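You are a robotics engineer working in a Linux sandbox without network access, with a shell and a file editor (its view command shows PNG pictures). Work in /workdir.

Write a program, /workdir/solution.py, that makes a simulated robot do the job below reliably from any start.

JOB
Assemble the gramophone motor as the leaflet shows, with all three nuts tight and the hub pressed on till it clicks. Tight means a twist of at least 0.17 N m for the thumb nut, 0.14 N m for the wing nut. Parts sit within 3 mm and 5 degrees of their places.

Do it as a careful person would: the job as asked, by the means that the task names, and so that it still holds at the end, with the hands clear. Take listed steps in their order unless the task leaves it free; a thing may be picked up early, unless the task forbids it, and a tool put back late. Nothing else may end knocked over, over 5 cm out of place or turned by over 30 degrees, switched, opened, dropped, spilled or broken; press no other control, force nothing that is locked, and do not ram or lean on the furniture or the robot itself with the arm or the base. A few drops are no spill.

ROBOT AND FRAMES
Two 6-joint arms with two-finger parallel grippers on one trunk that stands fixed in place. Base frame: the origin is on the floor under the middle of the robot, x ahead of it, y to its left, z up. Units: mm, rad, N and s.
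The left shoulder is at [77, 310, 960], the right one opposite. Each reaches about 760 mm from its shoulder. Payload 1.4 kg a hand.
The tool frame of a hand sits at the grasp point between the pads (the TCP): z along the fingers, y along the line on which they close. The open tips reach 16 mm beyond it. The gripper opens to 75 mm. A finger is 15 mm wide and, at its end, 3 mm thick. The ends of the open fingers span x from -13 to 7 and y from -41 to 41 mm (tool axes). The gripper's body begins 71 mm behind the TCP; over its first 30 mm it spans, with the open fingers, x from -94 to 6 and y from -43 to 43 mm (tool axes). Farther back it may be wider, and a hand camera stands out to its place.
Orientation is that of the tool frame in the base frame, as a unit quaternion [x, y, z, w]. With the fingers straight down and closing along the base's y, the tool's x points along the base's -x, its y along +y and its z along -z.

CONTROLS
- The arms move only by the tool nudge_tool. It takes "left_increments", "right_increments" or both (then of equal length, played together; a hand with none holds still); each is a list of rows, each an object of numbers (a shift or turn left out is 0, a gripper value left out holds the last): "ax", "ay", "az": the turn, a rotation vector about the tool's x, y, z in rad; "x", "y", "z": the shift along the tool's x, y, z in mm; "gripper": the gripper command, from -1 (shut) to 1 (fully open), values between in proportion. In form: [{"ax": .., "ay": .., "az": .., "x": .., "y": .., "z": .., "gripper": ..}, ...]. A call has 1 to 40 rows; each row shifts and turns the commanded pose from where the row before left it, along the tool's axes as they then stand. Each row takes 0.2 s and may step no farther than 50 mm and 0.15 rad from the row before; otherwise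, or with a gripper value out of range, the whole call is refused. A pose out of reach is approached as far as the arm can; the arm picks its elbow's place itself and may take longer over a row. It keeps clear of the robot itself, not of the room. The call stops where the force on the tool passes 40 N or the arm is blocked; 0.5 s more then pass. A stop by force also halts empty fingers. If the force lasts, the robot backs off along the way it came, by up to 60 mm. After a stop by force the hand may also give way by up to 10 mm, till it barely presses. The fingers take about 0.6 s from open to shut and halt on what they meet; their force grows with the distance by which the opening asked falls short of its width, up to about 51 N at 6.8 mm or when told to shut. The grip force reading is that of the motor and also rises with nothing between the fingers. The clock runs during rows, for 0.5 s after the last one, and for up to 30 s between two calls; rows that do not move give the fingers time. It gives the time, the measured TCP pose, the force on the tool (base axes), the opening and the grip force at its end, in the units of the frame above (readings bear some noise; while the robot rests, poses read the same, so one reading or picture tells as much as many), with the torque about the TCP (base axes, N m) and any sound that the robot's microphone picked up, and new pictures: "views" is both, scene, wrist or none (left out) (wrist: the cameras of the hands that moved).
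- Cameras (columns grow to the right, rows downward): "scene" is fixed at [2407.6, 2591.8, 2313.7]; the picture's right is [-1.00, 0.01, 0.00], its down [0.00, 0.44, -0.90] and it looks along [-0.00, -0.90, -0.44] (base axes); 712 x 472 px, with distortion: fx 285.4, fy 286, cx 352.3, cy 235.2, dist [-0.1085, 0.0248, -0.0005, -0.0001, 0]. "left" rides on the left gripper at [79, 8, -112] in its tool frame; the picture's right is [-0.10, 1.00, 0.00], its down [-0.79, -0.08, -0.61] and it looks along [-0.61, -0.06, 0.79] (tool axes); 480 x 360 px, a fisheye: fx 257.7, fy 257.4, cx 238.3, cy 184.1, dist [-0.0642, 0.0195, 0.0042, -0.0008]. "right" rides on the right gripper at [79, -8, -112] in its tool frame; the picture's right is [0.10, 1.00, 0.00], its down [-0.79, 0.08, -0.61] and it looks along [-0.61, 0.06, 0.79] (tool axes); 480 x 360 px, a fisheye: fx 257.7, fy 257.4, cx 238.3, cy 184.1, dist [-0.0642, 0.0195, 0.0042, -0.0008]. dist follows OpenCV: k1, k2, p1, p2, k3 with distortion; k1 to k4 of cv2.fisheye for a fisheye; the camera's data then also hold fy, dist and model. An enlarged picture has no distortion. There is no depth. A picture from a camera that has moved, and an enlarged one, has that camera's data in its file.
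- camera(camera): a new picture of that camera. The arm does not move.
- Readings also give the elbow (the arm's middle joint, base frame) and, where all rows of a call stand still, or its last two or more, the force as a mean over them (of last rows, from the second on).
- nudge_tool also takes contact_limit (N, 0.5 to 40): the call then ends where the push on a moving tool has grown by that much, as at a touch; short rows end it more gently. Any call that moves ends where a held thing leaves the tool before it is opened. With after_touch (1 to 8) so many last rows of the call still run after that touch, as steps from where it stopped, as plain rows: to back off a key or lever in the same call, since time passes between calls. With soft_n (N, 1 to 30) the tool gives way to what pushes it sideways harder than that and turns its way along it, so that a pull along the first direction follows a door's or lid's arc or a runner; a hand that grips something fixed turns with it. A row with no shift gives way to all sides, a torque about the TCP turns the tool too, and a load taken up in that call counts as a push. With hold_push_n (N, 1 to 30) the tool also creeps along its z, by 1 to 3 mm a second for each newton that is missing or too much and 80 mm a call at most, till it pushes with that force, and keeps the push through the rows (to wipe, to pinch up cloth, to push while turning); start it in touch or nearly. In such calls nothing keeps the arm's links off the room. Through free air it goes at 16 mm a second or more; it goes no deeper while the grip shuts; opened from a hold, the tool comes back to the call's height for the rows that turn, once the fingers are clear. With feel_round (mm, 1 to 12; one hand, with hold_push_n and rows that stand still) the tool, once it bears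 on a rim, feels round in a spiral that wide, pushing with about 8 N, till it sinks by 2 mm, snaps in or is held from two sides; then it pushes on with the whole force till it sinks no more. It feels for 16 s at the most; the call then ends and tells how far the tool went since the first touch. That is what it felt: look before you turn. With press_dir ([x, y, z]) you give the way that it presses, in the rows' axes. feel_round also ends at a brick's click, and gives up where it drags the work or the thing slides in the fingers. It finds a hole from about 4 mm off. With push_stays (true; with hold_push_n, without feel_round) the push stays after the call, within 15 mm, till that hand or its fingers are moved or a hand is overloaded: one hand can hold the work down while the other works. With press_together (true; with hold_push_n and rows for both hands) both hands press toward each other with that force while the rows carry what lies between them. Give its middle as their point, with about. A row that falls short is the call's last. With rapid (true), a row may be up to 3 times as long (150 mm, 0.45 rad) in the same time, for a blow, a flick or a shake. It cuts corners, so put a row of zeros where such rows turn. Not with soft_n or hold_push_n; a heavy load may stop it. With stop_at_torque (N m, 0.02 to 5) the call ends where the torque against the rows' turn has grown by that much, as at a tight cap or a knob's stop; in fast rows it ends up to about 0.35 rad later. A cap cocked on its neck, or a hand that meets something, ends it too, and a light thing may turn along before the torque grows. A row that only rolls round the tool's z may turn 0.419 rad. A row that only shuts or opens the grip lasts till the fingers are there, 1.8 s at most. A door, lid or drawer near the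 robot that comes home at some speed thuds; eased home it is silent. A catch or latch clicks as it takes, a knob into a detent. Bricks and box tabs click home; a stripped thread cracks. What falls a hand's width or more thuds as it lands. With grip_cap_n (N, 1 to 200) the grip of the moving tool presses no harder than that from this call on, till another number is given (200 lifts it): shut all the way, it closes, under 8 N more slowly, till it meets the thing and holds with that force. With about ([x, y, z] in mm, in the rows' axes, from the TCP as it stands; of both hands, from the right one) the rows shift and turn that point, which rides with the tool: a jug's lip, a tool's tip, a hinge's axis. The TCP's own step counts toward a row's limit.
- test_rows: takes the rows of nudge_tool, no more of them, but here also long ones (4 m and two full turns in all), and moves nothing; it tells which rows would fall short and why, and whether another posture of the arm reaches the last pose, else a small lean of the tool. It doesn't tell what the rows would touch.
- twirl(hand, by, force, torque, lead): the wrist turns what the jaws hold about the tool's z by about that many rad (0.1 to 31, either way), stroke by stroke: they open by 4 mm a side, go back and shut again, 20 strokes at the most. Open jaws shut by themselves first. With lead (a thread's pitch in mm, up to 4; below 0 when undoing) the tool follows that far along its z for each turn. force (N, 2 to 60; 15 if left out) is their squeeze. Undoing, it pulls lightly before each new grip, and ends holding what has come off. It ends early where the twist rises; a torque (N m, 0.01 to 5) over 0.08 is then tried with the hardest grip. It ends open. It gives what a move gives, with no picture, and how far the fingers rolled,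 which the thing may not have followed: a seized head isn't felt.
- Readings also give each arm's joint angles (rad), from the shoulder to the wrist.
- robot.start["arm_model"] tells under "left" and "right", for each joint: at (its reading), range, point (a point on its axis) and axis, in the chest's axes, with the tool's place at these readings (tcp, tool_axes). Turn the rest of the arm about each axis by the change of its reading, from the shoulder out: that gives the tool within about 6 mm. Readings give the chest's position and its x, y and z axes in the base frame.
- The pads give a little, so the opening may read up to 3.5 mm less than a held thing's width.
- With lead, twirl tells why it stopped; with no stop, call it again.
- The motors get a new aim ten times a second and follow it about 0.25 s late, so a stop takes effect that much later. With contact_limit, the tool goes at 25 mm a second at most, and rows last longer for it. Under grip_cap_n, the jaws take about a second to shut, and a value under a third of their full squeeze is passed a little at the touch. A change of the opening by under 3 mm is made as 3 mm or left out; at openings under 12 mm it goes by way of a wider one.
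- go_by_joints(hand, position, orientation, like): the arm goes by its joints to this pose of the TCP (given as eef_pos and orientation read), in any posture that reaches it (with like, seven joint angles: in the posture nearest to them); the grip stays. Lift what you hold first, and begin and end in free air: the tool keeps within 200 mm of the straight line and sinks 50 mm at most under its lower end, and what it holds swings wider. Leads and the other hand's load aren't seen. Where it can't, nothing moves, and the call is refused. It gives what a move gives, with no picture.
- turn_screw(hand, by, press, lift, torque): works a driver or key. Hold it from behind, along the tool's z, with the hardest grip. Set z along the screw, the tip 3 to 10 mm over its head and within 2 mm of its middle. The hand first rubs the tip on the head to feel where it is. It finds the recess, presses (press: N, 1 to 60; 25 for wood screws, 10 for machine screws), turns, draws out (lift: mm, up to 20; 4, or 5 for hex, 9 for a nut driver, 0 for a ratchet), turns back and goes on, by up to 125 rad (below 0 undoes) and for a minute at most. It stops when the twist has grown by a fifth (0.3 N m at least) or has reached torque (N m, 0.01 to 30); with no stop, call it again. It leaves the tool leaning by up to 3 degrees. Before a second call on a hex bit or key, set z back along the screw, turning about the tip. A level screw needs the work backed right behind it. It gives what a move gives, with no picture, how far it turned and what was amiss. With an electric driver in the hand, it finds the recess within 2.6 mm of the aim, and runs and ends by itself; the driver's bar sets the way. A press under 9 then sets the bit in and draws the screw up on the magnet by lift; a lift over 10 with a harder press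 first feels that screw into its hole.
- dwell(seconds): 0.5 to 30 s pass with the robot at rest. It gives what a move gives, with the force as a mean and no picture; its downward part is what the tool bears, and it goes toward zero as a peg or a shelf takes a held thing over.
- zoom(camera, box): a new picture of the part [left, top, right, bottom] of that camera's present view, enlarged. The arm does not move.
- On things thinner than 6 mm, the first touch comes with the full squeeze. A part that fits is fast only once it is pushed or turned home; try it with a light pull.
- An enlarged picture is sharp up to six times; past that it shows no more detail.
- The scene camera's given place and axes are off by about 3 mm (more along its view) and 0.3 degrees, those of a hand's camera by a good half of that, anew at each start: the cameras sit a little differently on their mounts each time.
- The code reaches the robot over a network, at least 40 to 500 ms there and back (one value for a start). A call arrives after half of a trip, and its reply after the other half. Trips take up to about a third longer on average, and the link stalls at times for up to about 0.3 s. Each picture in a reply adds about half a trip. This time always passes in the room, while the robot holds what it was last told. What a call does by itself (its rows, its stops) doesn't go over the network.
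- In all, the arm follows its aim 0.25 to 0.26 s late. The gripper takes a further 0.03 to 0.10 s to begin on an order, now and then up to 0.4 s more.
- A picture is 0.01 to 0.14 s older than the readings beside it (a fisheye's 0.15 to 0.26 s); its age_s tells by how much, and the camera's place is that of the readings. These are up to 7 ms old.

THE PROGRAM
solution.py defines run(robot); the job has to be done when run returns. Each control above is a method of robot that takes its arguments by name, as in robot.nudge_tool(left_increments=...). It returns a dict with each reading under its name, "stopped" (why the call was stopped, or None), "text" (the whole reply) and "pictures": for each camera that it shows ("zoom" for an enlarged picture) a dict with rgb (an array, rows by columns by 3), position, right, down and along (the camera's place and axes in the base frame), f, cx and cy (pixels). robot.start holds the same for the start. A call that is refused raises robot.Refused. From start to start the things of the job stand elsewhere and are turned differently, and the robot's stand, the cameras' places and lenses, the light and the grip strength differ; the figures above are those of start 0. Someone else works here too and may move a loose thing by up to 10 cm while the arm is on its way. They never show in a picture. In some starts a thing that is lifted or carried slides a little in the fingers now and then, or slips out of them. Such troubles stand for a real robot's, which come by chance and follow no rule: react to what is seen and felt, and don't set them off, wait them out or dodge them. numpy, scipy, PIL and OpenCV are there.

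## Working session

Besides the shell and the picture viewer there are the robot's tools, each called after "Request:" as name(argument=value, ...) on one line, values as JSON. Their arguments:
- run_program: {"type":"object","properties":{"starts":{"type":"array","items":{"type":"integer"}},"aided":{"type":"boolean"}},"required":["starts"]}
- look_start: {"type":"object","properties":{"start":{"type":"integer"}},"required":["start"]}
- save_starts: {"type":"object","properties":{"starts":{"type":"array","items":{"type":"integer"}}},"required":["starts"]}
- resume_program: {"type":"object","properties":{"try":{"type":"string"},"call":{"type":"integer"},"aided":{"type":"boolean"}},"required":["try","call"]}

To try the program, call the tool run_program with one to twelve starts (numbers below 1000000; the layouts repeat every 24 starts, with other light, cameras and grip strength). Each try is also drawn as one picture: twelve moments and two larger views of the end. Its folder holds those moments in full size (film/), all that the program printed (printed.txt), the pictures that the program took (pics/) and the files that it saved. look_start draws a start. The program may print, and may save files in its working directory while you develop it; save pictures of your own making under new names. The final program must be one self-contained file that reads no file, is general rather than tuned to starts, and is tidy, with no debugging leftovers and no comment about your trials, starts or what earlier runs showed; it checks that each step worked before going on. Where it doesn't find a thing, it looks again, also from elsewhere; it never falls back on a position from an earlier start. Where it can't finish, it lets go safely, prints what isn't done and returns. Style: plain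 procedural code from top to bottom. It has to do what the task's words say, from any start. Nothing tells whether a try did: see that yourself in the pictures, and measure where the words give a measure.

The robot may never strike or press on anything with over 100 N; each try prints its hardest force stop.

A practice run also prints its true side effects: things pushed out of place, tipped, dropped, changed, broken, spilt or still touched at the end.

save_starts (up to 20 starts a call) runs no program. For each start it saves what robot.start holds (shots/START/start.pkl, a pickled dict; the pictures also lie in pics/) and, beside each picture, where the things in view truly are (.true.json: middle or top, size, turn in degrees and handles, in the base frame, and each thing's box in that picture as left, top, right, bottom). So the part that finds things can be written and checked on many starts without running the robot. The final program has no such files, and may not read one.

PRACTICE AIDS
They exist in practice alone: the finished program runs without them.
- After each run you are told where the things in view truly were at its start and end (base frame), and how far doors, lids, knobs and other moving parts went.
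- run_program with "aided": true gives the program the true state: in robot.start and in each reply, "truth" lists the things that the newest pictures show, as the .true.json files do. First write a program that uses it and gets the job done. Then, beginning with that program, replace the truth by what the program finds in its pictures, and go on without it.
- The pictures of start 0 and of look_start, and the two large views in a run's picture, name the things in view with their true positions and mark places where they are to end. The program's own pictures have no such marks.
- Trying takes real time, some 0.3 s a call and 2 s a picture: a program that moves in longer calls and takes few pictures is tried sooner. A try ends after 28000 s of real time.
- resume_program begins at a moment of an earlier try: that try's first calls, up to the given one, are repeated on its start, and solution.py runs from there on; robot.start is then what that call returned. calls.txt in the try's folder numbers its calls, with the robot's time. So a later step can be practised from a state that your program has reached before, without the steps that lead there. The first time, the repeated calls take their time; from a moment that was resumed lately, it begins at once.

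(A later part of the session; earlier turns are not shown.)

```bash
cd /workdir && cat src/60_grips.py
```

```text
# ---------------------------------------------------------------- the parts, and how they can be held

ANY_TURN = [spin(angle) for angle in np.arange(24) * np.pi / 12]
LEAN_STEP, LEAN_STEPS = 5 * DEG, 72
FIRM, LIGHT = 200, 5        # caps on the squeeze, N


def part(m, weight, seat, rise, grips, likes=ANY_TURN, thread=0.0, tight=0.0):
    """seat is where it belongs and rise how far above that it meets its post. likes are the motions that
    leave it the same. A nut slides down till thread mm over its seat, and is tightened to tight N m."""
    longest = np.ptp(corners_of(m), axis=0)[2 if len(likes) > 1 else 1:].max()
    centre = np.average([lump.mean(0) for lump in m.lumps], 0, [ConvexHull(lump).volume for lump in m.lumps])
    planes = ConvexHull(corners_of(m) - centre).equations
    return SimpleNamespace(solid=m, pose=None, fixed=False, weight=weight, seat=seat, rise=rise, grips=grips,
                           likes=likes, thread=thread, tight=tight, longest=longest, centre=centre, failures=[],
                           faces=planes[:, :3] / -planes[:, 3:])


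def is_round(thing):
    return len(thing.likes) > 2


def round_grip(level, width, bite, cost=0.0):
    """bite is how far the tips reach past the grip's centre."""
    return [SimpleNamespace(centre=(0, 0, level), turn=np.eye(3), width=width, bite=bite, cost=cost, squeeze=FIRM)]


def flat_grip(centres, closing, width, bite, cost=0.0, squeeze=FIRM):
    """closing is the part's direction along which the fingers close. A light grip can slide a part, but not lift it."""
    return [SimpleNamespace(centre=centre, turn=turn_onto((0, 1, 0), way * np.array(closing)), width=width, bite=bite,
                            cost=cost, squeeze=squeeze) for centre in centres for way in (1, -1)]


def make_parts():
    """The parts in the leaflet's order."""
    pillar, nut, one_way = round_grip(46, 16, 14), round_grip(9, 23.4, 6), [np.eye(4)]
    either_end = ANY_TURN + [pose(rot([np.pi, 0, 0]), (0, 0, 62)) @ T for T in ANY_TURN]
    return {
        'barrel': part(make_barrel(), 3.6, shift(0, ARBOR, WASHER_TOP), 87, round_grip(24, 58, 8) + round_grip(2, 72, 6, 3)),
        'spindle': part(make_spindle(), 0.5, shift(0, BUSH, PLATE_TOP), 20,
                        round_grip(74, 6.9, 14) + round_grip(42, 17, 5, 1.5)),
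        'second wheel': part(make_second_wheel(), 1.4, shift(0, WHEEL_POST, WASHER_TOP), 67,
                             round_grip(50, 17.7, 6) + round_grip(18, 12.6, 6, 1.5) + round_grip(38, 55, 6, 2)),
        'governor': part(make_governor(), 0.75, shift(0, GOVERNOR_POST, WASHER_TOP), 67,
                         round_grip(54, 32, 9) + round_grip(8, 10, 5, 1.5)),
        'brake': part(make_brake(), 0.5, shift(BRAKE_X, np.mean(BRAKE_PINS), PLATE_TOP), 9,
                      flat_grip([(-2, 0, 47)], (0, 1, 0), 13.6, 11) + flat_grip([(0.5, 0, 32)], (1, 0, 0), 12.6, 6, 1.5)
                      + flat_grip([(0.5, 0, 24)], (0, 1, 0), 13.6, 6, 2) + flat_grip([(0, 0, 5)], (0, 1, 0), 37.7, 6, 2.5), one_way),
        'left pillar': part(make_pillar(), 0.75, shift(0, STUD, PLATE_TOP), 87, pillar, either_end),
        'right pillar': part(make_pillar(), 0.75, shift(0, -STUD, PLATE_TOP), 87, pillar, either_end),
        'bridge': part(make_bridge(), 2.0, shift(0, 0, BRIDGE_LEVEL), 28, flat_grip([(0, 0, 4)], (1, 0, 0), 40, 7), one_way),
        'left thumb nut': part(make_thumb_nut(), 0.3, shift(0, STUD, BRIDGE_TOP), 17, nut, thread=6, tight=0.3),
        'right thumb nut': part(make_thumb_nut(), 0.3, shift(0, -STUD, BRIDGE_TOP), 17, nut, thread=6, tight=0.3),
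        'pawl': part(make_pawl(), 0.1, shift(*PAWL_PIN, BRIDGE_TOP) @ spin(167 * DEG), 11,
                     flat_grip([(1, 0, 6)], (0, 1, 0), 10.9, 4) + flat_grip([(7.6, -0.7, 5)], (1, -0.1, 0), 26.2, 4, 1)
                     + flat_grip([(14, 0.5, 6)], (0, 1, 0), 7, 4, 2.5) + flat_grip([(1, 0, 5), (13, 0.5, 5)], UP, 10, 3, 2)
                     + flat_grip([(7.6, -0.7, 0), (7.6, -0.7, 10), (7.2, -4.7, 5), (8, 3.3, 5)], (1, -0.1, 0), 26.2, 4, 0, LIGHT)
                     + flat_grip([(7.3, 0.4, 0), (7.3, 0.4, 10)], (1, 0.16, 0), 25.8, 4, 0, LIGHT), one_way),
        'ratchet': part(make_ratchet(), 0.4, shift(0, ARBOR, BRIDGE_TOP), 19, round_grip(5, 37.5, 4)),
        'wing nut': part(make_wing_nut(), 0.2, shift(0, ARBOR, BRIDGE_TOP + 8), 11,
                         flat_grip([(0, 0, 14)], (0, 1, 0), 41.8, 7) + flat_grip([(5.5, 0, 5.75)], UP, 11.5, 3, 2)
                         + flat_grip([(0, 0, 14)], (0.14, 1, 0), 41.8, 7, 0.1) + flat_grip([(0, 0, 14)], (-0.14, 1, 0), 41.8, 7, 0.1),
                         [spin(0), spin(np.pi)], thread=7.5, tight=0.25),
        'hub': part(make_hub(), 0.8, shift(0, BUSH, 94), 12, round_grip(17, 48, 7) + round_grip(5, 21.6, 4, 1.5)),
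    }


def make_stands():
    """What else stands on the bench: in which region, which hand looks for it from where, and what is on it."""
    def stand(m, region, hand, lookout, load):
        return SimpleNamespace(solid=m, pose=None, fixed=False, region=region, hand=hand, lookout=lookout, load=load)

    return {'bridge rest': stand(make_bridge_rest(), (0, 270, BOARD_TOP), 'left', (10, 270, 290), {'bridge': shift(0, 0, 10)}),
            'leaflet': stand(make_leaflet(), (220, 0, TABLE_TOP), 'left', (400, 60, 450), {}),
            'peg board': stand(make_peg_board(), (50, -270, BOARD_TOP), 'right', (65, -260, 290),
                               {name: shift(x, y, 8) for name, (x, y) in PEGS.items()})}


def settled(thing, side):
    """The side on which a part comes to rest when it is let go with the given side down."""
    for _ in range(12):
        side = unit(thing.faces[(thing.faces @ side).argmax()])
    return side


def same_side(thing, a, b):
    if is_round(thing):
        return any(abs(angle_between(T[:3, :3] @ a, UP) - angle_between(b, UP)) < 0.1 for T in thing.likes[::24])
    return any(angle_between(T[:3, :3] @ a, b) < 0.35 for T in thing.likes)


@lru_cache(maxsize=None)
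def rests(name):
    """The sides on which a part lies firmly, each with the slant, in steps, from which it falls back onto it."""
    thing, found = job.things[name], []
    for face in thing.faces[np.argsort(-np.linalg.norm(thing.faces, axis=1))]:
        side = settled(thing, face)
        if not any(same_side(thing, side, other) for other, _ in found):
            around = spokes(np.arange(8) * np.pi / 4) @ turn_onto(UP, side).T
            firm = [all(same_side(thing, settled(thing, rot(axis * (steps + 1.5) * LEAN_STEP) @ side), side) for axis in around)
                    for steps in range(7)]
            found.append((side, (firm + [False]).index(False) - 1))
    return [(side, slant) for side, slant in found if slant >= 0]


def grip_pose(grip, lean, bite):
    """The tool's pose in the part's frame; lean counts in steps."""
    return pose(grip.turn @ downward(0, lean * LEAN_STEP), grip.centre) @ shift(0, 0, bite - TIP)


def touches(m, points, margin):
    x, y, radius, z0, z1 = m.rods.T
    inside = ((np.hypot(points[:, :1] - x, points[:, 1:2] - y) < radius + margin)
              & (points[:, 2:] > z0 - margin) & (points[:, 2:] < z1 + margin)).any()
    return inside or any(((points @ planes[:, :3].T + planes[:, 3]) < margin).all(1).any() for planes in m.hulls)


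@lru_cache(maxsize=None)
def own_grips(name, squeeze):
    """The (grip, lean) in which the hand keeps clear of the part itself, with the tool's pose."""
    thing = job.things[name]
    every = [(number, lean, grip_pose(grip, lean, grip.bite)) for number, grip in enumerate(thing.grips)
             for lean in range(LEAN_STEPS) if grip.squeeze == squeeze]
    return [(number, lean, G) for number, lean, G in every
            if not touches(thing.solid, apply(G, hand_points(thing.grips[number].width + 3)), 0.5)]


def reliefs(name):
    """The relief of all but one part: with a narrow margin, and with a comfortable one."""
    return [relief(standing_things([name]), margin) for margin in (2, 7)]


def headroom(T, points, heights):
    """How high the hand is over the things; only its tips may come close."""
    return clearance(heights, apply(T, points) - np.outer(np.clip((TIP - 4 - points[:, 2]) / 4, 0, 4), UP))


def strain(hand, T, rise, weight):
    """How awkward it is for the arm to carry a weight up and down from a pose; infinite if it cannot."""
    low = joints_for(hand, T)
    if room_in_joints(low) < 0.03:
        return np.inf
    high = joints_for(hand, shift(0, 0, rise) @ T)
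    room = min(room_in_joints(low), room_in_joints(high), JOINT_HIGH[3] - high[3] - 0.02 * weight)
    if room < 0.03:
        return np.inf
    return 0.08 / room + 0.15 * low[5] ** 2 + 0.5 * (low[4] - np.pi / 2) ** 2


def ways_to_hold(name, poses, rise, slack, maps, most_slant=0.6, hands=HANDS, squeeze=FIRM):
    """For each (hand, grip, lean), the easiest way to hold the part at one of the poses, with the
    fingers slack mm wider than it and the line on which they close nearly level."""
    thing, ways, ups = job.things[name], {}, np.array([T[2, :3] for T in poses])
    for number, lean, G in own_grips(name, squeeze):
        grip = thing.grips[number]
        points = hand_points(min(grip.width + slack, FULL_GAP))
        tip_slopes, slants, steepnesses = (-ups @ G[:3, :3]).T
        for i in np.flatnonzero((steepnesses > np.cos(68 * DEG)) & (abs(slants) < most_slant)):
            costs = {hand: strain(hand, poses[i] @ G, rise, thing.weight) for hand in hands}
            if min(costs.values()) == np.inf:
                continue
            lift = max(0, 0.5 - headroom(poses[i] @ G, points, maps[0]))
            if lift > grip.bite * steepnesses[i] + 6 * abs(tip_slopes[i]) - 2.5:
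                continue
            tool = shift(0, 0, lift) @ poses[i] @ G
            cost = (grip.cost + 4 * (1 - steepnesses[i]) + 8 * max(0, tip_slopes[i] - 0.65) + abs(slants[i]) + 0.15 * lift
                    + np.clip(-headroom(tool, points, maps[1]) / 4, 0, 1)
                    + sum(np.linalg.norm(untwist(inv(failed) @ tool) / [30, 30, 30, 0.4, 0.4, 0.4]) < 1 for failed in thing.failures))
            for hand in hands:
                key = hand, number, lean
                if cost + costs[hand] < (ways[key].cost if key in ways else np.inf) and not near_trunk(hand, tool, points):
                    ways[key] = SimpleNamespace(cost=cost + costs[hand], pose=poses[i], up=tool[2, :3], lift=lift, rest=None)
    return ways


def best_move(name, picks, puts):
    """The cheapest grip that suits both ends, or None."""
    shared = [key for key in picks if key in puts]
    if not shared:
        return None
    hand, number, lean = key = min(shared, key=lambda key: picks[key].cost + puts[key].cost)
    pick, put, grip = picks[key], puts[key], job.things[name].grips[number]
    away = pick.lift * pick.up + max(0, put.lift - pick.lift * pick.up @ put.up) * put.up
    return SimpleNamespace(hand=hand, cost=pick.cost + put.cost, start=pick.pose, goal=put.pose, rest=put.rest,
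                           grip=grip_pose(grip, lean, grip.bite) @ pose(p=away), centre=grip.centre,
                           width=grip.width, bite=grip.bite, squeeze=grip.squeeze)


def poses_like(thing, T):
    """The poses in which a part lies as at T; those of a round part include some with a level y axis."""
    if is_round(thing):
        x, y, z = T[:3, 2]
        T = pose(rot(np.arctan2(y, x) * UP) @ rot([0, np.arctan2(np.hypot(x, y), z), 0]), T[:3, 3])
    return [T @ like for like in thing.likes]


def seat_poses(thing):
    return [thing.seat @ turn for turn in (ANY_TURN if len(thing.likes) > 1 else thing.likes)]


def lowered(m, T, level):
    """The pose, moved up or down till the solid stands on that level."""
    return shift(0, 0, level - apply(T, corners_of(m))[:, 2].min()) @ T


def free_spots(radius, heights):
    """Roomy places on the board: one between the arms, and one before the left and the right arm."""
    room = cv2.distanceTransform((abs(heights - BOARD_TOP) < 1).astype(np.uint8), cv2.DIST_L2, 5) * CELL - radius
    places = np.indices(CELLS).transpose(1, 2, 0) * CELL + CORNER
    spots = []
    for y in (0, 260, -260):
        worth = np.minimum(room, 45) - 0.25 * np.linalg.norm(places - apply(job.bases['left'], (370, y, 750))[:2], axis=2)
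        spots.append(places[np.unravel_index(np.where(room > 6, worth, worth - 1000).argmax(), CELLS)])
    return spots


def stops_for(name, maps):
    """Where and how the part could be set down on the way to be gripped anew: the ways to hold it
    there, and by how many steps it may be set down aslant."""
    thing, stops = job.things[name], []
    for (x, y), hands in zip(free_spots(size_of(thing.solid) / 3, maps[0]), (HANDS, ['left'], ['right'])):
        for side, slant in rests(name):
            T = pose(turn_onto(side, -UP))
            T = lowered(thing.solid, pose(p=-middle_of(thing.solid, T)) @ T, BOARD_TOP)
            for turn in ANY_TURN[::24 if is_round(thing) and abs(side[2]) > 0.99 else 2]:
                poses = poses_like(thing, shift(x, y, 0) @ turn @ T)
                stops.append((ways_to_hold(name, poses, 45, 12, maps, 0.2, hands), slant))
    return stops


@lru_cache(maxsize=None)
def slants_for(name, number, side, most):
    """The slants, in steps, at which a part in a grip may be let go to lie on a side, each with a cost.
    As a last resort, a very light part is stood on end to topple onto that side."""
    thing, grip = job.things[name], job.things[name].grips[number]
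    found = [(slant, 2 / (most + 1) + 0.2 * abs(slant) + 2 * (slant / (most + 1)) ** 2) for slant in range(-most, most + 1)]
    for way in (1, -1) if thing.weight < 0.15 else ():
        for steps in range(most + 1, LEAN_STEPS // 3):
            further = grip_pose(grip, way * (steps + 3), TIP) @ inv(grip_pose(grip, 0, TIP))
            if not same_side(thing, settled(thing, further[:3, :3] @ side), side):
                break
            found.append((way * steps, 10 + 0.3 * steps))
    return found


def with_set_downs(name, puts, stops):
    """Adds to the ways of putting the part those that set it down at a stop from which it can go on.
    There the fingertips may meet the board a little before the part does."""
    thing, more = job.things[name], dict(puts)
    for ways, most in stops:
        onward = best_move(name, ways, puts)
        for (hand, number, lean), way in ways.items() if onward else ():
            grip = thing.grips[number]
            for slant, risk in slants_for(name, number, tuple(-way.pose[2, :3].round(3)), most):
                key, cost = (hand, number, (lean + slant) % LEAN_STEPS), way.cost + onward.cost + 2 + risk
                if key not in more or cost < more[key].cost:
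                    T = way.pose @ grip_pose(grip, lean, TIP) @ inv(grip_pose(grip, lean + slant, TIP))
                    more[key] = SimpleNamespace(cost=cost, pose=T, up=way.up, lift=max(0, way.lift - 3), rest=way.pose)
    return more


def on_floor(name, T):
    """The pose, moved up or down till the part lies on what is under it."""
    return shift(0, 0, np.clip(way_to_floor(job.things[name].solid, T, UP, floors_for([name])), -15, 15)) @ T


def ways_to_drag(name, T, maps):
    """Level shifts that take a part from T over free ground to where it can be gripped, the best first."""
    thing, ways = job.things[name], []
    corners = apply(T, corners_of(thing.solid))
    for length, direction in product((15, 30, 55, 85), spokes(np.arange(8) * np.pi / 4)):
        path = corners + np.linspace(8, length, 8)[:, None, None] * direction
        if path[..., 0].min() > BENCH[0] and level_under(maps[0], path).max() < corners[:, 2].min() + 4:
            there = on_floor(name, pose(p=length * direction) @ T)
            picks = ways_to_hold(name, poses_like(thing, there), 45, 12, maps)
            ways += [(min(pick.cost for pick in picks.values()) + length / 30, length * direction)] if picks else []
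    return [way for _, way in sorted(ways, key=lambda way: way[0])]


def plan_slide(name, T, maps):
    """How a light grip can slide a part from T to a better place, or None."""
    picks = ways_to_hold(name, [T], 45, 12, maps, squeeze=LIGHT)
    moves = (best_move(name, picks, ways_to_hold(name, [pose(p=way) @ T], 45, 12, maps, squeeze=LIGHT))
             for way in (ways_to_drag(name, T, maps) if picks else ()))
    return next(filter(None, moves), None)


def plan_move(name):
    """The next move that brings the part nearer to its seat: straight there, to a stop on the way,
    or out of a place where it is hard to grip."""
    thing, maps = job.things[name], reliefs(name)
    T = thing.pose if is_raised(name) else on_floor(name, thing.pose)
    picks = ways_to_hold(name, poses_like(thing, T), 45, 12, maps)
    puts = ways_to_hold(name, seat_poses(thing), thing.rise + 14, 8, maps)
    move = best_move(name, picks, puts)
    if picks and (move is None or move.cost > 5):
        stops = stops_for(name, maps)
        for _ in range(4):
            puts = with_set_downs(name, puts, stops)
        move = best_move(name, picks, puts)
    if (move is None or len(thing.failures) > 3) and T[2, 3] < BOARD_TOP + 15:
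        move = plan_slide(name, T, maps) or move
    return move


def plan_drag(name):
    """How the shut fingertips can bear on a part and draw it to a better place, or None."""
    thing, maps, points, plans = job.things[name], reliefs(name), hand_points(0.0), []
    top, tips = apply(thing.pose, thing.centre), points[points[:, 2] == TIP]
    top[2] = level_under(relief([(thing.solid, thing.pose)], 2), top)
    leans = 0, 0.35, 0.6, 0.75, 0.85, 0.95, 1, 1.05
    for way in ways_to_drag(name, thing.pose, maps):
        for hand, turn, lean, roll in product(HANDS, np.linspace(-1.2, 1.2, 5), leans, (0, -1.2, 1.2, -1.57, 1.57)):
            R = downward(bearing(hand, top) + turn, lean) @ rot([0, 0, roll])
            lowest = tips[tips @ R[2] < (tips @ R[2]).min() + 0.5].mean(0)
            ends = [pose(R, top - R @ lowest + share * way) for share in (0, 1)]
            cost = max(strain(hand, T, 35, 0) for T in ends) + 2 * lean
            if cost < np.inf and all(headroom(T, points, maps[0]) > 0 and not near_trunk(hand, T, points) for T in ends):
                plans.append(SimpleNamespace(cost=cost, hand=hand, tool=ends[0], way=way))
        if plans:
            break
    return min(plans, key=lambda plan: plan.cost, default=None)
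```

```bash
cd /workdir && cat src/70_handling.py
```

```text
# ---------------------------------------------------------------- looking at parts

def blockers_of(name):
    return standing_things([name])


def refit(hand, name, reach, turn=0.0):
    """Looks at a part that lies within reach mm, and so many rad about its axis, of where it was seen.
    Tells whether it is there."""
    thing, blockers = job.things[name], blockers_of(name)
    view = look(hand, middle_of(thing.solid, thing.pose), size_of(thing.solid) + 2 * reach + 15)
    guesses = [thing.pose @ spin(angle) for angle in np.linspace(-turn, turn, 2 * int(turn / 0.06) + 1)]
    guess = sweep(view, thing.solid, guesses, reach, 0.5, blockers)[0]
    spread = (2 + reach / 2, 2 + reach / 2, 1.5, 0.01, 0.01, 0.05 + turn)
    result = fit([view], thing.solid, guess, spread, blockers=blockers, prior=thing.pose)
    if result.score > 0.33:
        thing.pose = nearest_like(thing, result.pose, thing.pose)
    return result.score > 0.33


def refit_held():
    """Measures how the part sits in the fingers. Tells whether it was seen there. A picture tells
    little about its distance, so it is taken to have stayed in place unless it plainly has not."""
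    held, pads = job.held, np.array([0, 0, 10.0])
    thing = job.things[held.name]
    axes = rot([0, np.arctan2(held.pose[0, 2], held.pose[2, 2]), 0])
    m, options = thing.solid, dict(pivot=pads, prior=held.pose, axes=axes)
    view = in_tool_frame(look(held.hand, middle_of(m, tool_pose(held.hand) @ held.pose), size_of(m) + 25))
    free = fit([view], m, held.pose, (3, 0.7, 3, 0.01, 0.1, 0.1), search=2.5, **options)
    if free.score < 0.35:
        tipped = [turned(held.pose, rot([0, angle, 0]), pads) for angle in np.arange(-0.6, 0.61, 0.06)]
        other = best_fit([view], m, sweep(view, m, tipped, 10, 0.6)[:3], (6, 1, 6, 0.02, 0.3, 0.2), **options)
        free = other if other.score > free.score + 0.08 else free
    firm = fit([view], m, free.pose, (0.2, 0.2, 0.2, 0.002, 0.003, 0.1), search=1, **options)
    result = firm if firm.score > free.score - 0.06 else free
    if result.score > 0.25:
        moved = middle_of(m, result.pose) - middle_of(m, held.pose)
        ray = unit(middle_of(m, result.pose) - view.camera[:3, 3])
        too_far = max(0, moved @ ray - 1 - 2 * np.linalg.norm(np.cross(moved, ray)))
        held.pose = nearest_like(thing, pose(p=-too_far * ray) @ result.pose, held.pose)
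    return result.score > 0.25


def bed_offset(hand, point, before=None, doubt=1.0):
    """Where the bed truly lies in the frame that the readings give, as seen around a point.
    before is what a picture from nearly the same place has shown, doubt how many mm that may be off."""
    view, bed = look(hand, point * [0.8, 0.7, 0.6], 220), assembly()
    hiding = standing_things([name for name, thing in job.things.items() if thing.fixed] + ['board'])
    if job.held is not None:
        hiding.append((swollen(job.things[job.held.name].solid, 1.5), view.tool @ job.held.pose))
    if before is not None:
        result = fit([view], bed, before, doubt * np.array([1, 1, 0.7, 0.003, 0.003, 0.006]), pivot=point, blockers=hiding)
        return result.pose if result.score > 0.3 else before
    options = dict(pivot=point, blockers=hiding, search=2.5, prior=np.eye(4))
    guesses = [np.eye(4), sweep(view, bed, [twist(np.r_[0, 0, 0, 0, 0, yaw], point) for yaw in (-0.015, 0, 0.015)], 14, 0.8, hiding)[0]]
    spread = (4, 4, 3, 0.01, 0.01, 0.012)
    result = thorough_fit([view], bed, best_fit([view], bed, guesses, spread, **options).pose, spread, [(0, 4, 0), (4, 0, 0)], **options)
    return result.pose if result.score > 0.3 else np.eye(4)


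def over_post(thing, T):
    return np.linalg.norm((T - thing.seat)[:2, 3]) < 8 and T[2, 2] > 0.95


def is_raised(name):
    """Tells whether the part is on its stand or on its post."""
    return stand_of(name) is not None or over_post(job.things[name], job.things[name].pose)


def upright_on_seat(thing):
    """The part's seat, turned as the part is if that may be any way."""
    return thing.seat if len(thing.likes) == 1 else pose(p=thing.seat[:3, 3]) @ spin(heading(thing.pose))


def still_there(hand, name, turn):
    """Looks at a part from above. Tells whether it lies as was thought, within so many rad; if not, finds how it lies."""
    thing, before = job.things[name], job.things[name].pose
    middle = middle_of(thing.solid, before)
    if is_raised(name):
        seen = refit(hand, name, 16)
    else:
        result = identify(hand, [name], middle)
        seen = result is not None and (result.merit > LIKELY or alike(thing, result.pose, before, 10, 10 * DEG))
        thing.pose = nearest_like(thing, result.pose, before) if seen else before
    if not seen:
        find_again(name, middle)
    return seen and alike(thing, thing.pose, before, 18, turn)


def height_on_post(hand, name):
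    """Measures how a part sits on its post. Gives how far it is over its seat, or None if it is not there."""
    thing = job.things[name]
    seat = thing.pose = upright_on_seat(thing)
    place, blockers = bed_offset(hand, seat[:3, 3] + thing.rise * UP) @ seat, blockers_of(name)
    view = look(hand, middle_of(thing.solid, place), size_of(thing.solid) + 30)
    spread = (0.5, 0.5, 1, 0.005, 0.005, 0.003 + 0.1 * (size_of(thing.solid) < 60))
    results = [fit([view], thing.solid, shift(0, 0, lift) @ place, spread, blockers=blockers, search=1.2)
               for lift in np.arange(0, min(thing.rise, 24), 2.0)]
    best = max(results, key=lambda result: result.score - 0.03 * (result is not results[0]))
    thing.pose = seat @ inv(place) @ best.pose
    return thing.pose[2, 3] - seat[2, 3] if best.score > 0.25 else None


def checked_height(hand, name, limit):
    """The part's height on its post; if it seems to be over the limit or missing, as seen from other sides too."""
    thing, sights = job.things[name], []
    middle = middle_of(thing.solid, thing.seat)
    for turn in (None, 0.4, -0.4):
        if turn is not None:
            look_from(hand, viewpoint(hand, middle, bearing(hand, middle) + turn, 15 * DEG, 200))
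        height = height_on_post(hand, name)
        if height is not None:
            sights.append((height, thing.pose))
            if height < limit:
                break
    height, thing.pose = min(sights, key=lambda sight: sight[0], default=(None, thing.pose))
    return height


# ---------------------------------------------------------------- taking and putting

FEELING_STEPS = [(0, 0), (0, 0), (1.3, 0), (-1.3, 0), (0, 0), (0, 1.3), (0, -1.3), (2.6, 0), (-2.6, 0)]


def close_on(name, move):
    """Brings the open fingers round the part and shuts them. Tells whether they hold it.
    Tips that are to end on the floor are steered into place a little above it."""
    thing, hand, heights = job.things[name], move.hand, relief(standing_things([name]), 0)
    planned, seen = (clearance(heights, apply(T @ move.grip, hand_points(gap_of(hand)))) for T in (move.start, thing.pose))
    hover = np.clip(3 - min(planned, seen), 2, 4.5) if planned < 2.5 or seen < 1.5 else 0
    goal = shift(0, 0, hover) @ thing.pose @ move.grip
    for _ in range(4):
        steer(hand, goal, gain=0.8)
        miss = abs(miss_of(hand, goal)[:3])
        if miss.max() > 9 or (miss.max() > 3 and np.linalg.norm(job.reading[hand + '_ft_force']) > 15):
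            return False
        if (miss < (1.5, 1.5, max(1, move.bite / 5))).all():
            break
    if hover:
        steer(hand, goal, drop=hover + np.clip(max(planned, seen), 0, 4), push=1.5, stride=3)
    set_gap(hand, 0, grip_cap_n=move.squeeze)
    if not -min(5, move.width / 2) < gap_of(hand) - move.width < 3:
        return False
    within = inv(tool_pose(hand)) @ thing.pose
    closing = (thing.pose[:3, :3].T @ (thing.pose @ move.grip)[:3, 1])
    within = turned(within, turn_onto(within[:3, :3] @ closing, (0, 1, 0)), apply(within, move.centre))
    job.held = SimpleNamespace(hand=hand, name=name, width=move.width, gap=gap_of(hand),
                               pose=shift(0, -apply(within, move.centre)[1], 0) @ within)
    thing.pose = None
    return True


def reach_for(name, move):
    """Takes the open hand over a part and looks at it. Tells whether the planned grip still suits it."""
    thing, hand, heights = job.things[name], move.hand, relief(standing_things([name]), 0)
    thing.pose, points = move.start, hand_points(min(move.width + 12, FULL_GAP))
    travel(hand, thing.pose @ move.grip @ shift(0, 0, -48), gap=min(move.width + 20, FULL_GAP))
    if not still_there(hand, name, 9 * DEG):
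        return False
    tool = shift(0, 0, (move.start - thing.pose)[2, 3]) @ thing.pose @ move.grip
    return headroom(tool, points, heights) > -4 and not near_trunk(hand, tool, points, 0)


def take(name, move):
    """Grips the part where it lies. Tells whether that worked."""
    thing, hand, gap = job.things[name], move.hand, move.width + 14
    if not reach_for(name, move):
        return False
    approach = (30, 5 if gap < FULL_GAP else move.bite + 6)
    glide(hand, [thing.pose @ move.grip @ shift(0, 0, -back) for back in approach], stride=14, gap=gap)
    if not (refit(hand, name, 4) and close_on(name, move)):
        open_and_leave(hand, gap)
        return False
    if stand_of(name):
        del job.things[stand_of(name)].load[name]
    return True


def height_over(hand, goal):
    return -miss_of(hand, goal)[2]


def slack_of(hand):
    """How far the command lies under the one that would just hold the tool where it is."""
    return (aim_for(hand, tool_pose(hand)) - job.aims[hand])[2, 3]


def ease(hand):
    """Takes the push off the tool. Gives how far it moves sideways with that."""
    before = tool_pose(hand)
    glide(hand, [before], stride=15)
    return np.linalg.norm(miss_of(hand, before)[:2])


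def touch_down(goal, rise, depth):
    """Lowers the held part squarely till it is depth mm on its post or bears on something. Tells if it went on."""
    hand = job.held.hand
    for _ in range(6):
        steer(hand, level_with(hand, goal), drop=np.clip(height_over(hand, goal) - rise - 2.5, 0.3, 6))
        if slack_of(hand) > 14:
            return False
        if np.linalg.norm(miss_of(hand, goal)[:2]) < 0.7 and height_over(hand, goal) < rise + 5:
            break
    steer(hand, level_with(hand, goal), drop=np.clip(height_over(hand, goal) - rise + depth, 3, 12), push=1.5, stride=3)
    if rise - depth < height_over(hand, goal) < rise - 1.2:
        steer(hand, tool_pose(hand), push=1.5, stride=3)
    return height_over(hand, goal) < rise - depth


def miss_on_tip(seat, bed, doubt):
    """Looks at the held part and at its post. Gives the height of the part's foot, and the shift
    and the turn that would take it onto the post's tip."""
    held, rise = job.held, job.things[job.held.name].rise
    refit_held()
    T = tool_pose(held.hand) @ held.pose
    tip = shift(0, 0, rise) @ bed_offset(held.hand, seat[:3, 3] + rise * UP, bed, doubt) @ seat
    return T[2, 3], untwist(tip @ inv(T), T[:3, 3])


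def thread_on(seat, bed):
    """Brings the held part onto its post and lowers it. Tells whether it went on far enough to be let go.
    Where a small part bears on the tip, both are equally far from the camera, so a picture shows the miss.
    A nut that can sink only a little is first set on the tip, to feel how high that is."""
    held, hand, thing = job.held, job.held.hand, job.things[job.held.name]
    tip, small, play = seat[:3, 3] + thing.rise * UP, size_of(thing.solid) < 150, thing.rise - thing.thread
    doubt, shallow = 1.0 if small else 0.3, play < 8
    above = shift(0, 0, thing.rise + 9) @ bed @ seat @ inv(held.pose)
    if np.linalg.norm(miss_of(hand, above)[:2]) > 3 and height_over(hand, above) > 7:
        steer(hand, level_with(hand, above), gain=0.8)
    steer(hand, above, gain=0.8)
    bed = bed_offset(hand, tip, bed, doubt)
    place, touched = bed @ seat, False
    ray = unit(tip - apply(tool_pose(hand), mount_of(hand)[:3, 3]))
    ahead = unit(ray * [1, 1, 0])
    for attempt, (along, across) in enumerate([(0, 3.8)] * shallow + FEELING_STEPS):
        offset = along * ahead + across * np.cross(UP, ahead)
        goal = pose(p=offset) @ place @ inv(held.pose)
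        sunk = touch_down(goal, thing.rise, np.clip(play / 3, 3, 7)) and (touched or not shallow)
        if sunk and not shallow and lower(shift(0, 0, thing.thread) @ goal) < max(3, play - 15):
            return True
        level, miss = miss_on_tip(seat, bed, doubt)
        if sunk and shallow and np.linalg.norm(np.cross(miss[:3] - play * UP, ray)) < 1.2 + 0.15 * attempt:
            return ease(hand) < 3.5
        if miss[2] > 9:
            return False
        if miss[2] > -9:
            miss[:3] += offset - small * np.clip(miss[2] * ray[2] / (ray[2] ** 2 + 0.04), -5, 5) * ray
            higher = small * np.clip(level - place[2, 3] - thing.rise + 0.5, -4 if shallow and not touched else 0, 4)
            step = np.r_[np.clip(miss[:2], -4, 4), higher, 0, 0, miss[5]]
            place, touched = twist((0.6 if touched else 1) * step, place[:3, 3]) @ place, True
        low = tool_pose(hand)
        glide(hand, [low, shift(0, 0, 12 + 5 * (not small) + 4 * sunk) @ low], stride=5)
        if sunk and shallow and height_over(hand, low) < 3:
            return True
    return False


def wiggle(hand, point, turn):
    """Rocks the hand a little about a point, and turns it to and fro about the upright there."""
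    A, pivot = job.aims[hand], apply(job.read_poses[hand] @ inv(tool_pose(hand)), point)
    phases = np.arange(1, 9) * np.pi / 4
    send(hand, [twist(np.r_[0, 0, 0, 0.012 * out[:2], turn * out[1]], pivot) @ A for out in spokes(phases)] + [A])


def lower(goal):
    """Lowers the held part along its post till it bears; where it sticks, it is pushed and rocked. The stages
    are short, so that it cannot shoot down when it comes free. Tells how far it is then above the goal."""
    held, hand, pushes = job.held, job.held.hand, [3, 5, 7]
    for level in np.arange(0, height_over(hand, goal) - 1.5, 28)[::-1]:
        stage, lag = shift(0, 0, level) @ goal, 10 if level else 2
        glide(hand, [level_with(hand, goal), stage], stride=6, push=1.5)
        while pushes and height_over(hand, stage) > lag:
            send(hand, steps_between(job.aims[hand], aim_for(hand, stage, pushes.pop(0)), 4))
            if height_over(hand, stage) > lag:
                wiggle(hand, apply(tool_pose(hand), held.pose[:3, 3]), 0.1 if is_round(job.things[held.name]) else 0.01)
        if height_over(hand, stage) > lag:
            break
    if slack_of(hand) > 14:
        ease(hand)
    return height_over(hand, goal)


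def put(name, seat):
    """Threads the held part onto its post and lowers it till it bears. Tells whether it may be let go."""
    thing, held, hand = job.things[name], job.held, job.held.hand
    aside = -55 if name == 'bridge' else 0
    hand_there = apply(seat @ inv(held.pose), hand_points(gap_of(hand)))
    over = max(thing.rise + 14, 6 - clearance(relief(standing_things(), 8), hand_there))
    travel(hand, shift(aside, 0, over) @ seat @ inv(held.pose))
    refit_held()
    bed = bed_offset(hand, seat[:3, 3] + thing.rise * UP)
    if aside:
        glide(hand, [shift(0, 0, over) @ bed @ seat @ inv(held.pose)], stride=12)
    if thread_on(seat, bed):
        return True
    glide(hand, [tool_pose(hand), shift(0, 0, over) @ bed @ seat @ inv(held.pose)], stride=6)
    return False


def set_down(T):
    """Lowers the held part to the board, about as the pose T says."""
    held, hand = job.held, job.held.hand
    travel(hand, shift(0, 0, 35) @ T @ inv(held.pose))
    refit_held()
    goal = T @ inv(held.pose)
    goal = shift(0, 0, BOARD_TOP - apply(goal, carried_points(hand))[:, 2].min()) @ goal
    steer(hand, shift(0, 0, 5) @ goal, gain=1, stride=8)
    steer(hand, level_with(hand, goal), drop=4 + height_over(hand, goal), stride=3)


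def open_and_leave(hand, gap):
    """Eases the hand, sets the fingers and draws them back along their length."""
    ease(hand)
    set_gap(hand, gap, grip_cap_n=FIRM)
    glide(hand, [tool_pose(hand) @ shift(0, 0, -48)], stride=10)


def let_go(T):
    """Opens the fingers just enough, and lifts the hand off the part, which is left at T."""
    held, job.held = job.held, None
    job.things[held.name].pose = T
    open_and_leave(held.hand, held.width + 9)


def pull(hand, way):
    """Shifts the hand along the floor, as far as it goes easily."""
    end = pose(p=way) @ tool_pose(hand)
    for _ in range(8):
        way_left = np.linalg.norm(miss_of(hand, end)[:2])
        if way_left < 3 or np.linalg.norm((job.aims[hand] - job.read_poses[hand])[:2, 3]) > 35:
            break
        steer(hand, level_with(hand, end), gain=min(1, 15 / way_left))


def drag(name):
    """Draws a part that no grip reaches to a better place, under the shut fingertips."""
    thing = job.things[name]
    planned = thing.pose = on_floor(name, thing.pose)
    plan = plan_drag(name)
    if plan is None:
        raise Stuck(f'the {name} lies where no grip reaches it')
    hand = plan.hand
    travel(hand, plan.tool @ shift(0, 0, -45), gap=0)
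    if not still_there(hand, name, 25 * DEG):
        return
    start = pose(p=middle_of(thing.solid, thing.pose) - middle_of(thing.solid, planned)) @ plan.tool
    glide(hand, [shift(0, 0, 15) @ start], stride=10)
    for height in (9, 5):
        steer(hand, shift(0, 0, height) @ start, gain=0.9)
    steer(hand, level_with(hand, start), drop=height_over(hand, start), push=2.5)
    pull(hand, plan.way)
    thing.pose = pose(p=(tool_pose(hand) - start)[:3, 3] * [1, 1, 0]) @ thing.pose
    glide(hand, [tool_pose(hand), shift(0, 0, 40) @ tool_pose(hand)], stride=10)


def lay_aside():
    """Sets the held part down as it is, on a free spot of the board."""
    held, thing = job.held, job.things[job.held.name]
    spot = np.r_[free_spots(size_of(thing.solid) / 2, reliefs(held.name)[0])[1 if held.hand == 'left' else 2], 0]
    T = tool_pose(held.hand) @ held.pose
    T = pose(rot((bearing(held.hand, spot) - bearing(held.hand, T[:3, 3])) * UP) @ T[:3, :3], spot)
    T = lowered(thing.solid, T, BOARD_TOP)
    set_down(T)
    let_go(T)
```

```bash
cd /workdir && cat src/75_fastening.py src/80_job.py; cat tmp/t42.py; cat src/exp23.py src/full.py
```

```text
# ---------------------------------------------------------------- nuts and hub

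TIPS_OVER_SEAT = {'left thumb nut': 5.5, 'right thumb nut': 5.5, 'wing nut': 9.0}


def plan_turning(name):
    """The hand that swings round a nut most freely, the tool's pose in the middle of the swing, and
    how far that reaches to either side."""
    tips, plans = job.things[name].seat[:3, 3] + TIPS_OVER_SEAT[name] * UP, []
    for hand in HANDS:
        for lean in np.array([12, 15, 20, 25]) * DEG:
            middle = pose(downward(bearing(hand, tips), lean), tips) @ shift(-2, 0, -TIP)
            for reach in np.array([104, 97, 90]) * DEG:
                poses = [turned(middle, rot(angle * UP), tips) for angle in np.linspace(-reach, reach, 9)]
                room = min(room_in_joints(joints_for(hand, T)) for T in poses)
                plans.append(SimpleNamespace(worth=min(room, 0.1) + (reach - lean) / 10, hand=hand,
                                             middle=middle, axis=tips, reach=reach, bed=np.eye(4)))
    return max(plans, key=lambda plan: plan.worth)


def swung_to(plan, angle):
    return plan.bed @ turned(plan.middle, rot(angle * UP), plan.axis)


def swing(plan, end, step, gap, **options):
    """Sets the fingers, then turns the hand about the nut's axis to an angle. Tells whether it stopped early."""
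    angles = np.linspace(plan.angle, end, int(abs(end - plan.angle) / step) + 2)[1:]
    aims = [aim_for(plan.hand, pose(p=plan.lead) @ swung_to(plan, angle)) for angle in angles]
    stopped = send(plan.hand, [job.aims[plan.hand]] + aims, gap, rapid=step > 0.15, **options)
    plan.angle = wrap(heading(tool_pose(plan.hand)) - heading(swung_to(plan, 0)))
    return bool(stopped)


def keep_centred(plan):
    """Leads the strokes to come by part of the way that the open hand lies off the nut's axis.
    Tells whether the fingers are still round the nut."""
    miss = miss_of(plan.hand, swung_to(plan, plan.angle))[:3]
    plan.lead = np.clip(plan.lead + 0.4 * np.clip(miss, -4, 4), -8, 8)
    return np.linalg.norm(miss) < 12


def facing_wings(plan, name):
    """Measures how far the wing nut has come. Gives the highest angle of the swing at which the
    fingers face the tips of its wings."""
    thing, highest = job.things[name], plan.reach + 6 * DEG
    before = thing.pose
    if refit(plan.hand, name, 2, turn=0.4):
        thing.pose = pose(p=np.r_[before[:2, 3], thing.pose[2, 3]]) @ spin(heading(thing.pose))
    return min(plan.reach, highest - (highest - heading(thing.pose) + heading(swung_to(plan, 0))) % np.pi)


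def run_down(plan, name):
    """Runs a nut down its thread stroke by stroke, and tightens it where it meets its seat.
    Tells whether it came tight."""
    thing, hand = job.things[name], plan.hand
    width = thing.grips[0].width
    wide, light = (width + 9, width - 3.2) if is_round(thing) else (width + 14, width - 2.2)
    travel(hand, shift(0, 0, 35) @ plan.middle, gap=wide)
    before, plan.bed, plan.angle, plan.lead = plan.bed, bed_offset(hand, plan.axis), 0.0, np.zeros(3)
    thing.pose = plan.bed @ inv(before) @ thing.pose
    glide(hand, [shift(0, 0, 20) @ swung_to(plan, 0), swung_to(plan, 0)], stride=8)
    met_seat = tight = False
    for _ in range(20 if keep_centred(plan) else 0):
        start = (0.6 if met_seat else plan.reach) if is_round(thing) else facing_wings(plan, name)
        swing(plan, start, 0.38, wide)
        if not keep_centred(plan):
            break
        start = plan.angle
        if met_seat:
            tight, met_seat = swing(plan, max(start - 1.2, -plan.reach), 0.06, 0, stop_at_torque=thing.tight), False
        else:
            met_seat = swing(plan, -plan.reach, 0.38, light, stop_at_torque=0.1)
        thing.pose = thing.pose @ spin(plan.angle - start)
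        if tight:
            break
    open_and_leave(hand, wide)
    return tight


def screw_down(name):
    """Screws a nut tight, taking it afresh if need be. Gives the hand that did it."""
    plan = plan_turning(name)
    if not any(run_down(plan, name) for _ in range(3)):
        raise Stuck(f'the {name} does not come tight')
    return plan.hand


def press_home():
    """Presses the held part down, harder and harder, till it is heard to click."""
    hand = job.held.hand
    T = tool_pose(hand)
    for push in (8, 13, 18, 23, 27, 31, 35):
        if job.clicked or send(hand, steps_between(job.aims[hand], aim_for(hand, T, push), 8)):
            break


# ---------------------------------------------------------------- the job

def begin(robot):
    job.robot, job.held, job.clicked = robot, None, False
    note_reading(robot.start)
    job.aims = dict(job.read_poses)
    job.mounts = {hand: inv(job.aims[hand]) @ camera_pose(robot.start['pictures'][hand]) for hand in HANDS}
    job.lenses = {hand: dict(robot.start['pictures'][hand], rgb=None, mount=job.mounts[hand]) for hand in HANDS}
    job.parked = {hand: False for hand in HANDS}
    job.first_guess, job.errors, job.sights = shift(-450, 0, -750), np.zeros(54), []
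    update_estimate(0)
    parts, stands = make_parts(), make_stands()
    job.parts, job.stands, job.things = list(parts), list(stands), {**parts, **stands}
    for name, m in (('bed', make_bed()), ('board', make_board()), ('unexplored', make_unexplored())):
        job.things[name] = SimpleNamespace(solid=m, pose=np.eye(4), fixed=name == 'bed')


def make_move(name, move):
    """Takes a part to a stop on the way, or onto its post. Tells whether it was left on the post."""
    hand, failures = move.hand, job.things[name].failures
    failures.append(move.start @ move.grip)         # a grip counts as failed till it has moved the part
    if not take(name, move):
        return False
    if move.squeeze == LIGHT:
        pull(hand, (move.goal - move.start)[:3, 3])
        failures.clear()
        let_go(tool_pose(hand) @ job.held.pose)
        return False
    glide(hand, [tool_pose(hand), shift(0, 0, 45) @ tool_pose(hand)], stride=9)
    failures.clear()
    if move.rest is not None:
        set_down(move.goal)
        let_go(move.rest)
        return False
    job.clicked = False
    if not (put(name, move.goal) or put(name, move.goal)):
        lay_aside()
        return False
    if name == 'hub':
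        press_home()
    let_go(move.goal)
    return True


def after_slip(name, move):
    """Frees the hand that has lost a part. Tells whether that was over its post; if not, finds it."""
    thing, held, job.held = job.things[name], job.held, None
    T = tool_pose(held.hand) @ held.pose
    open_and_leave(held.hand, held.width + 9)
    if over_post(thing, T):
        thing.pose = move.goal
    else:
        find_again(name, middle_of(thing.solid, T))
    return over_post(thing, T)


def is_seated(hand, name):
    """Looks at a part that was left on its post, and screws it down if it is a nut."""
    thing = job.things[name]
    height = checked_height(hand, name, thing.thread + 2.5)
    if thing.thread and height is not None and height < thing.thread + 2.5:
        height = checked_height(screw_down(name), name, 3)
        if height is None or height > 4.5:
            raise Stuck(f'the {name} is tight, but not seen on its seat')
        return True
    if height is None:
        find_again(name, thing.seat[:3, 3])
        return False
    if name == 'hub' and not job.clicked:
        return False
    return height < 2.5 and (len(thing.likes) > 1 or abs(wrap(heading(thing.pose) - heading(thing.seat))) < 3.5 * DEG)


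def fit_part(name):
    """Brings a part to its seat, move by move."""
    thing = job.things[name]
    for attempt in range(30):
        move = plan_move(name)
        if move is None:
            look_again(name, 0.5 * (-1) ** attempt)
            move = plan_move(name)
        if move is None:
            drag(name)
            continue
        try:
            on_post = make_move(name, move)
        except Slipped:
            on_post = after_slip(name, move)
        if on_post and is_seated(move.hand, name):
            thing.pose, thing.fixed = upright_on_seat(thing), True
            return
    raise Stuck(f'the {name} could not be brought to its place')


def run(robot):
    begin(robot)
    troubles = Stuck, Slipped, robot.Refused
    try:
        survey()
        for name in job.parts:
            fit_part(name)
        print('The motor is assembled.')
    except troubles as trouble:
        print('Stopped:', trouble)
        print('Not done:', ', '.join(name for name in job.parts if not job.things[name].fixed))
    for last_step in [lay_aside] * (job.held is not None) + [lambda: park('left'), lambda: park('right')]:
        try:
            last_step()
        except troubles as trouble:
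            job.held = None
            print('While clearing the hands:', trouble)
exec(open('/workdir/tmp/st.py').read())
state('040_start127','right_thumb_nut'); n='pawl'; th=job.things[n]
for label,side in (('bad',unit(np.array([0.18,-1,0]))),('good',unit(np.array([0.115,1,0]))),('flat',-UP),('over',UP)):
  for yaw in (90,-99,60,0):
    row=[]
    for gap in (0.5,3,7,12,25):
        T=pose(turn_onto(side,-UP)); T=pose(rot((yaw*DEG-np.arctan2(T[1,0],T[0,0]))*UP))@T
        T=lowered(th.solid,T,-12); th.pose=shift(-140-gap-apply(T,corners_of(th.solid))[:,0].max(),50,0)@T
        if gap==25 and yaw==0: continue
        t=time.time(); row.append(show(n,plan_move(n)))
    print(label,yaw,' | '.join(row),f'{time.time()-t:.0f}s',flush=True)
LAST='pawl'
_b2=begin
def begin(robot):
    _b2(robot); job.things['pawl'].failures += [np.eye(4)]*4
```

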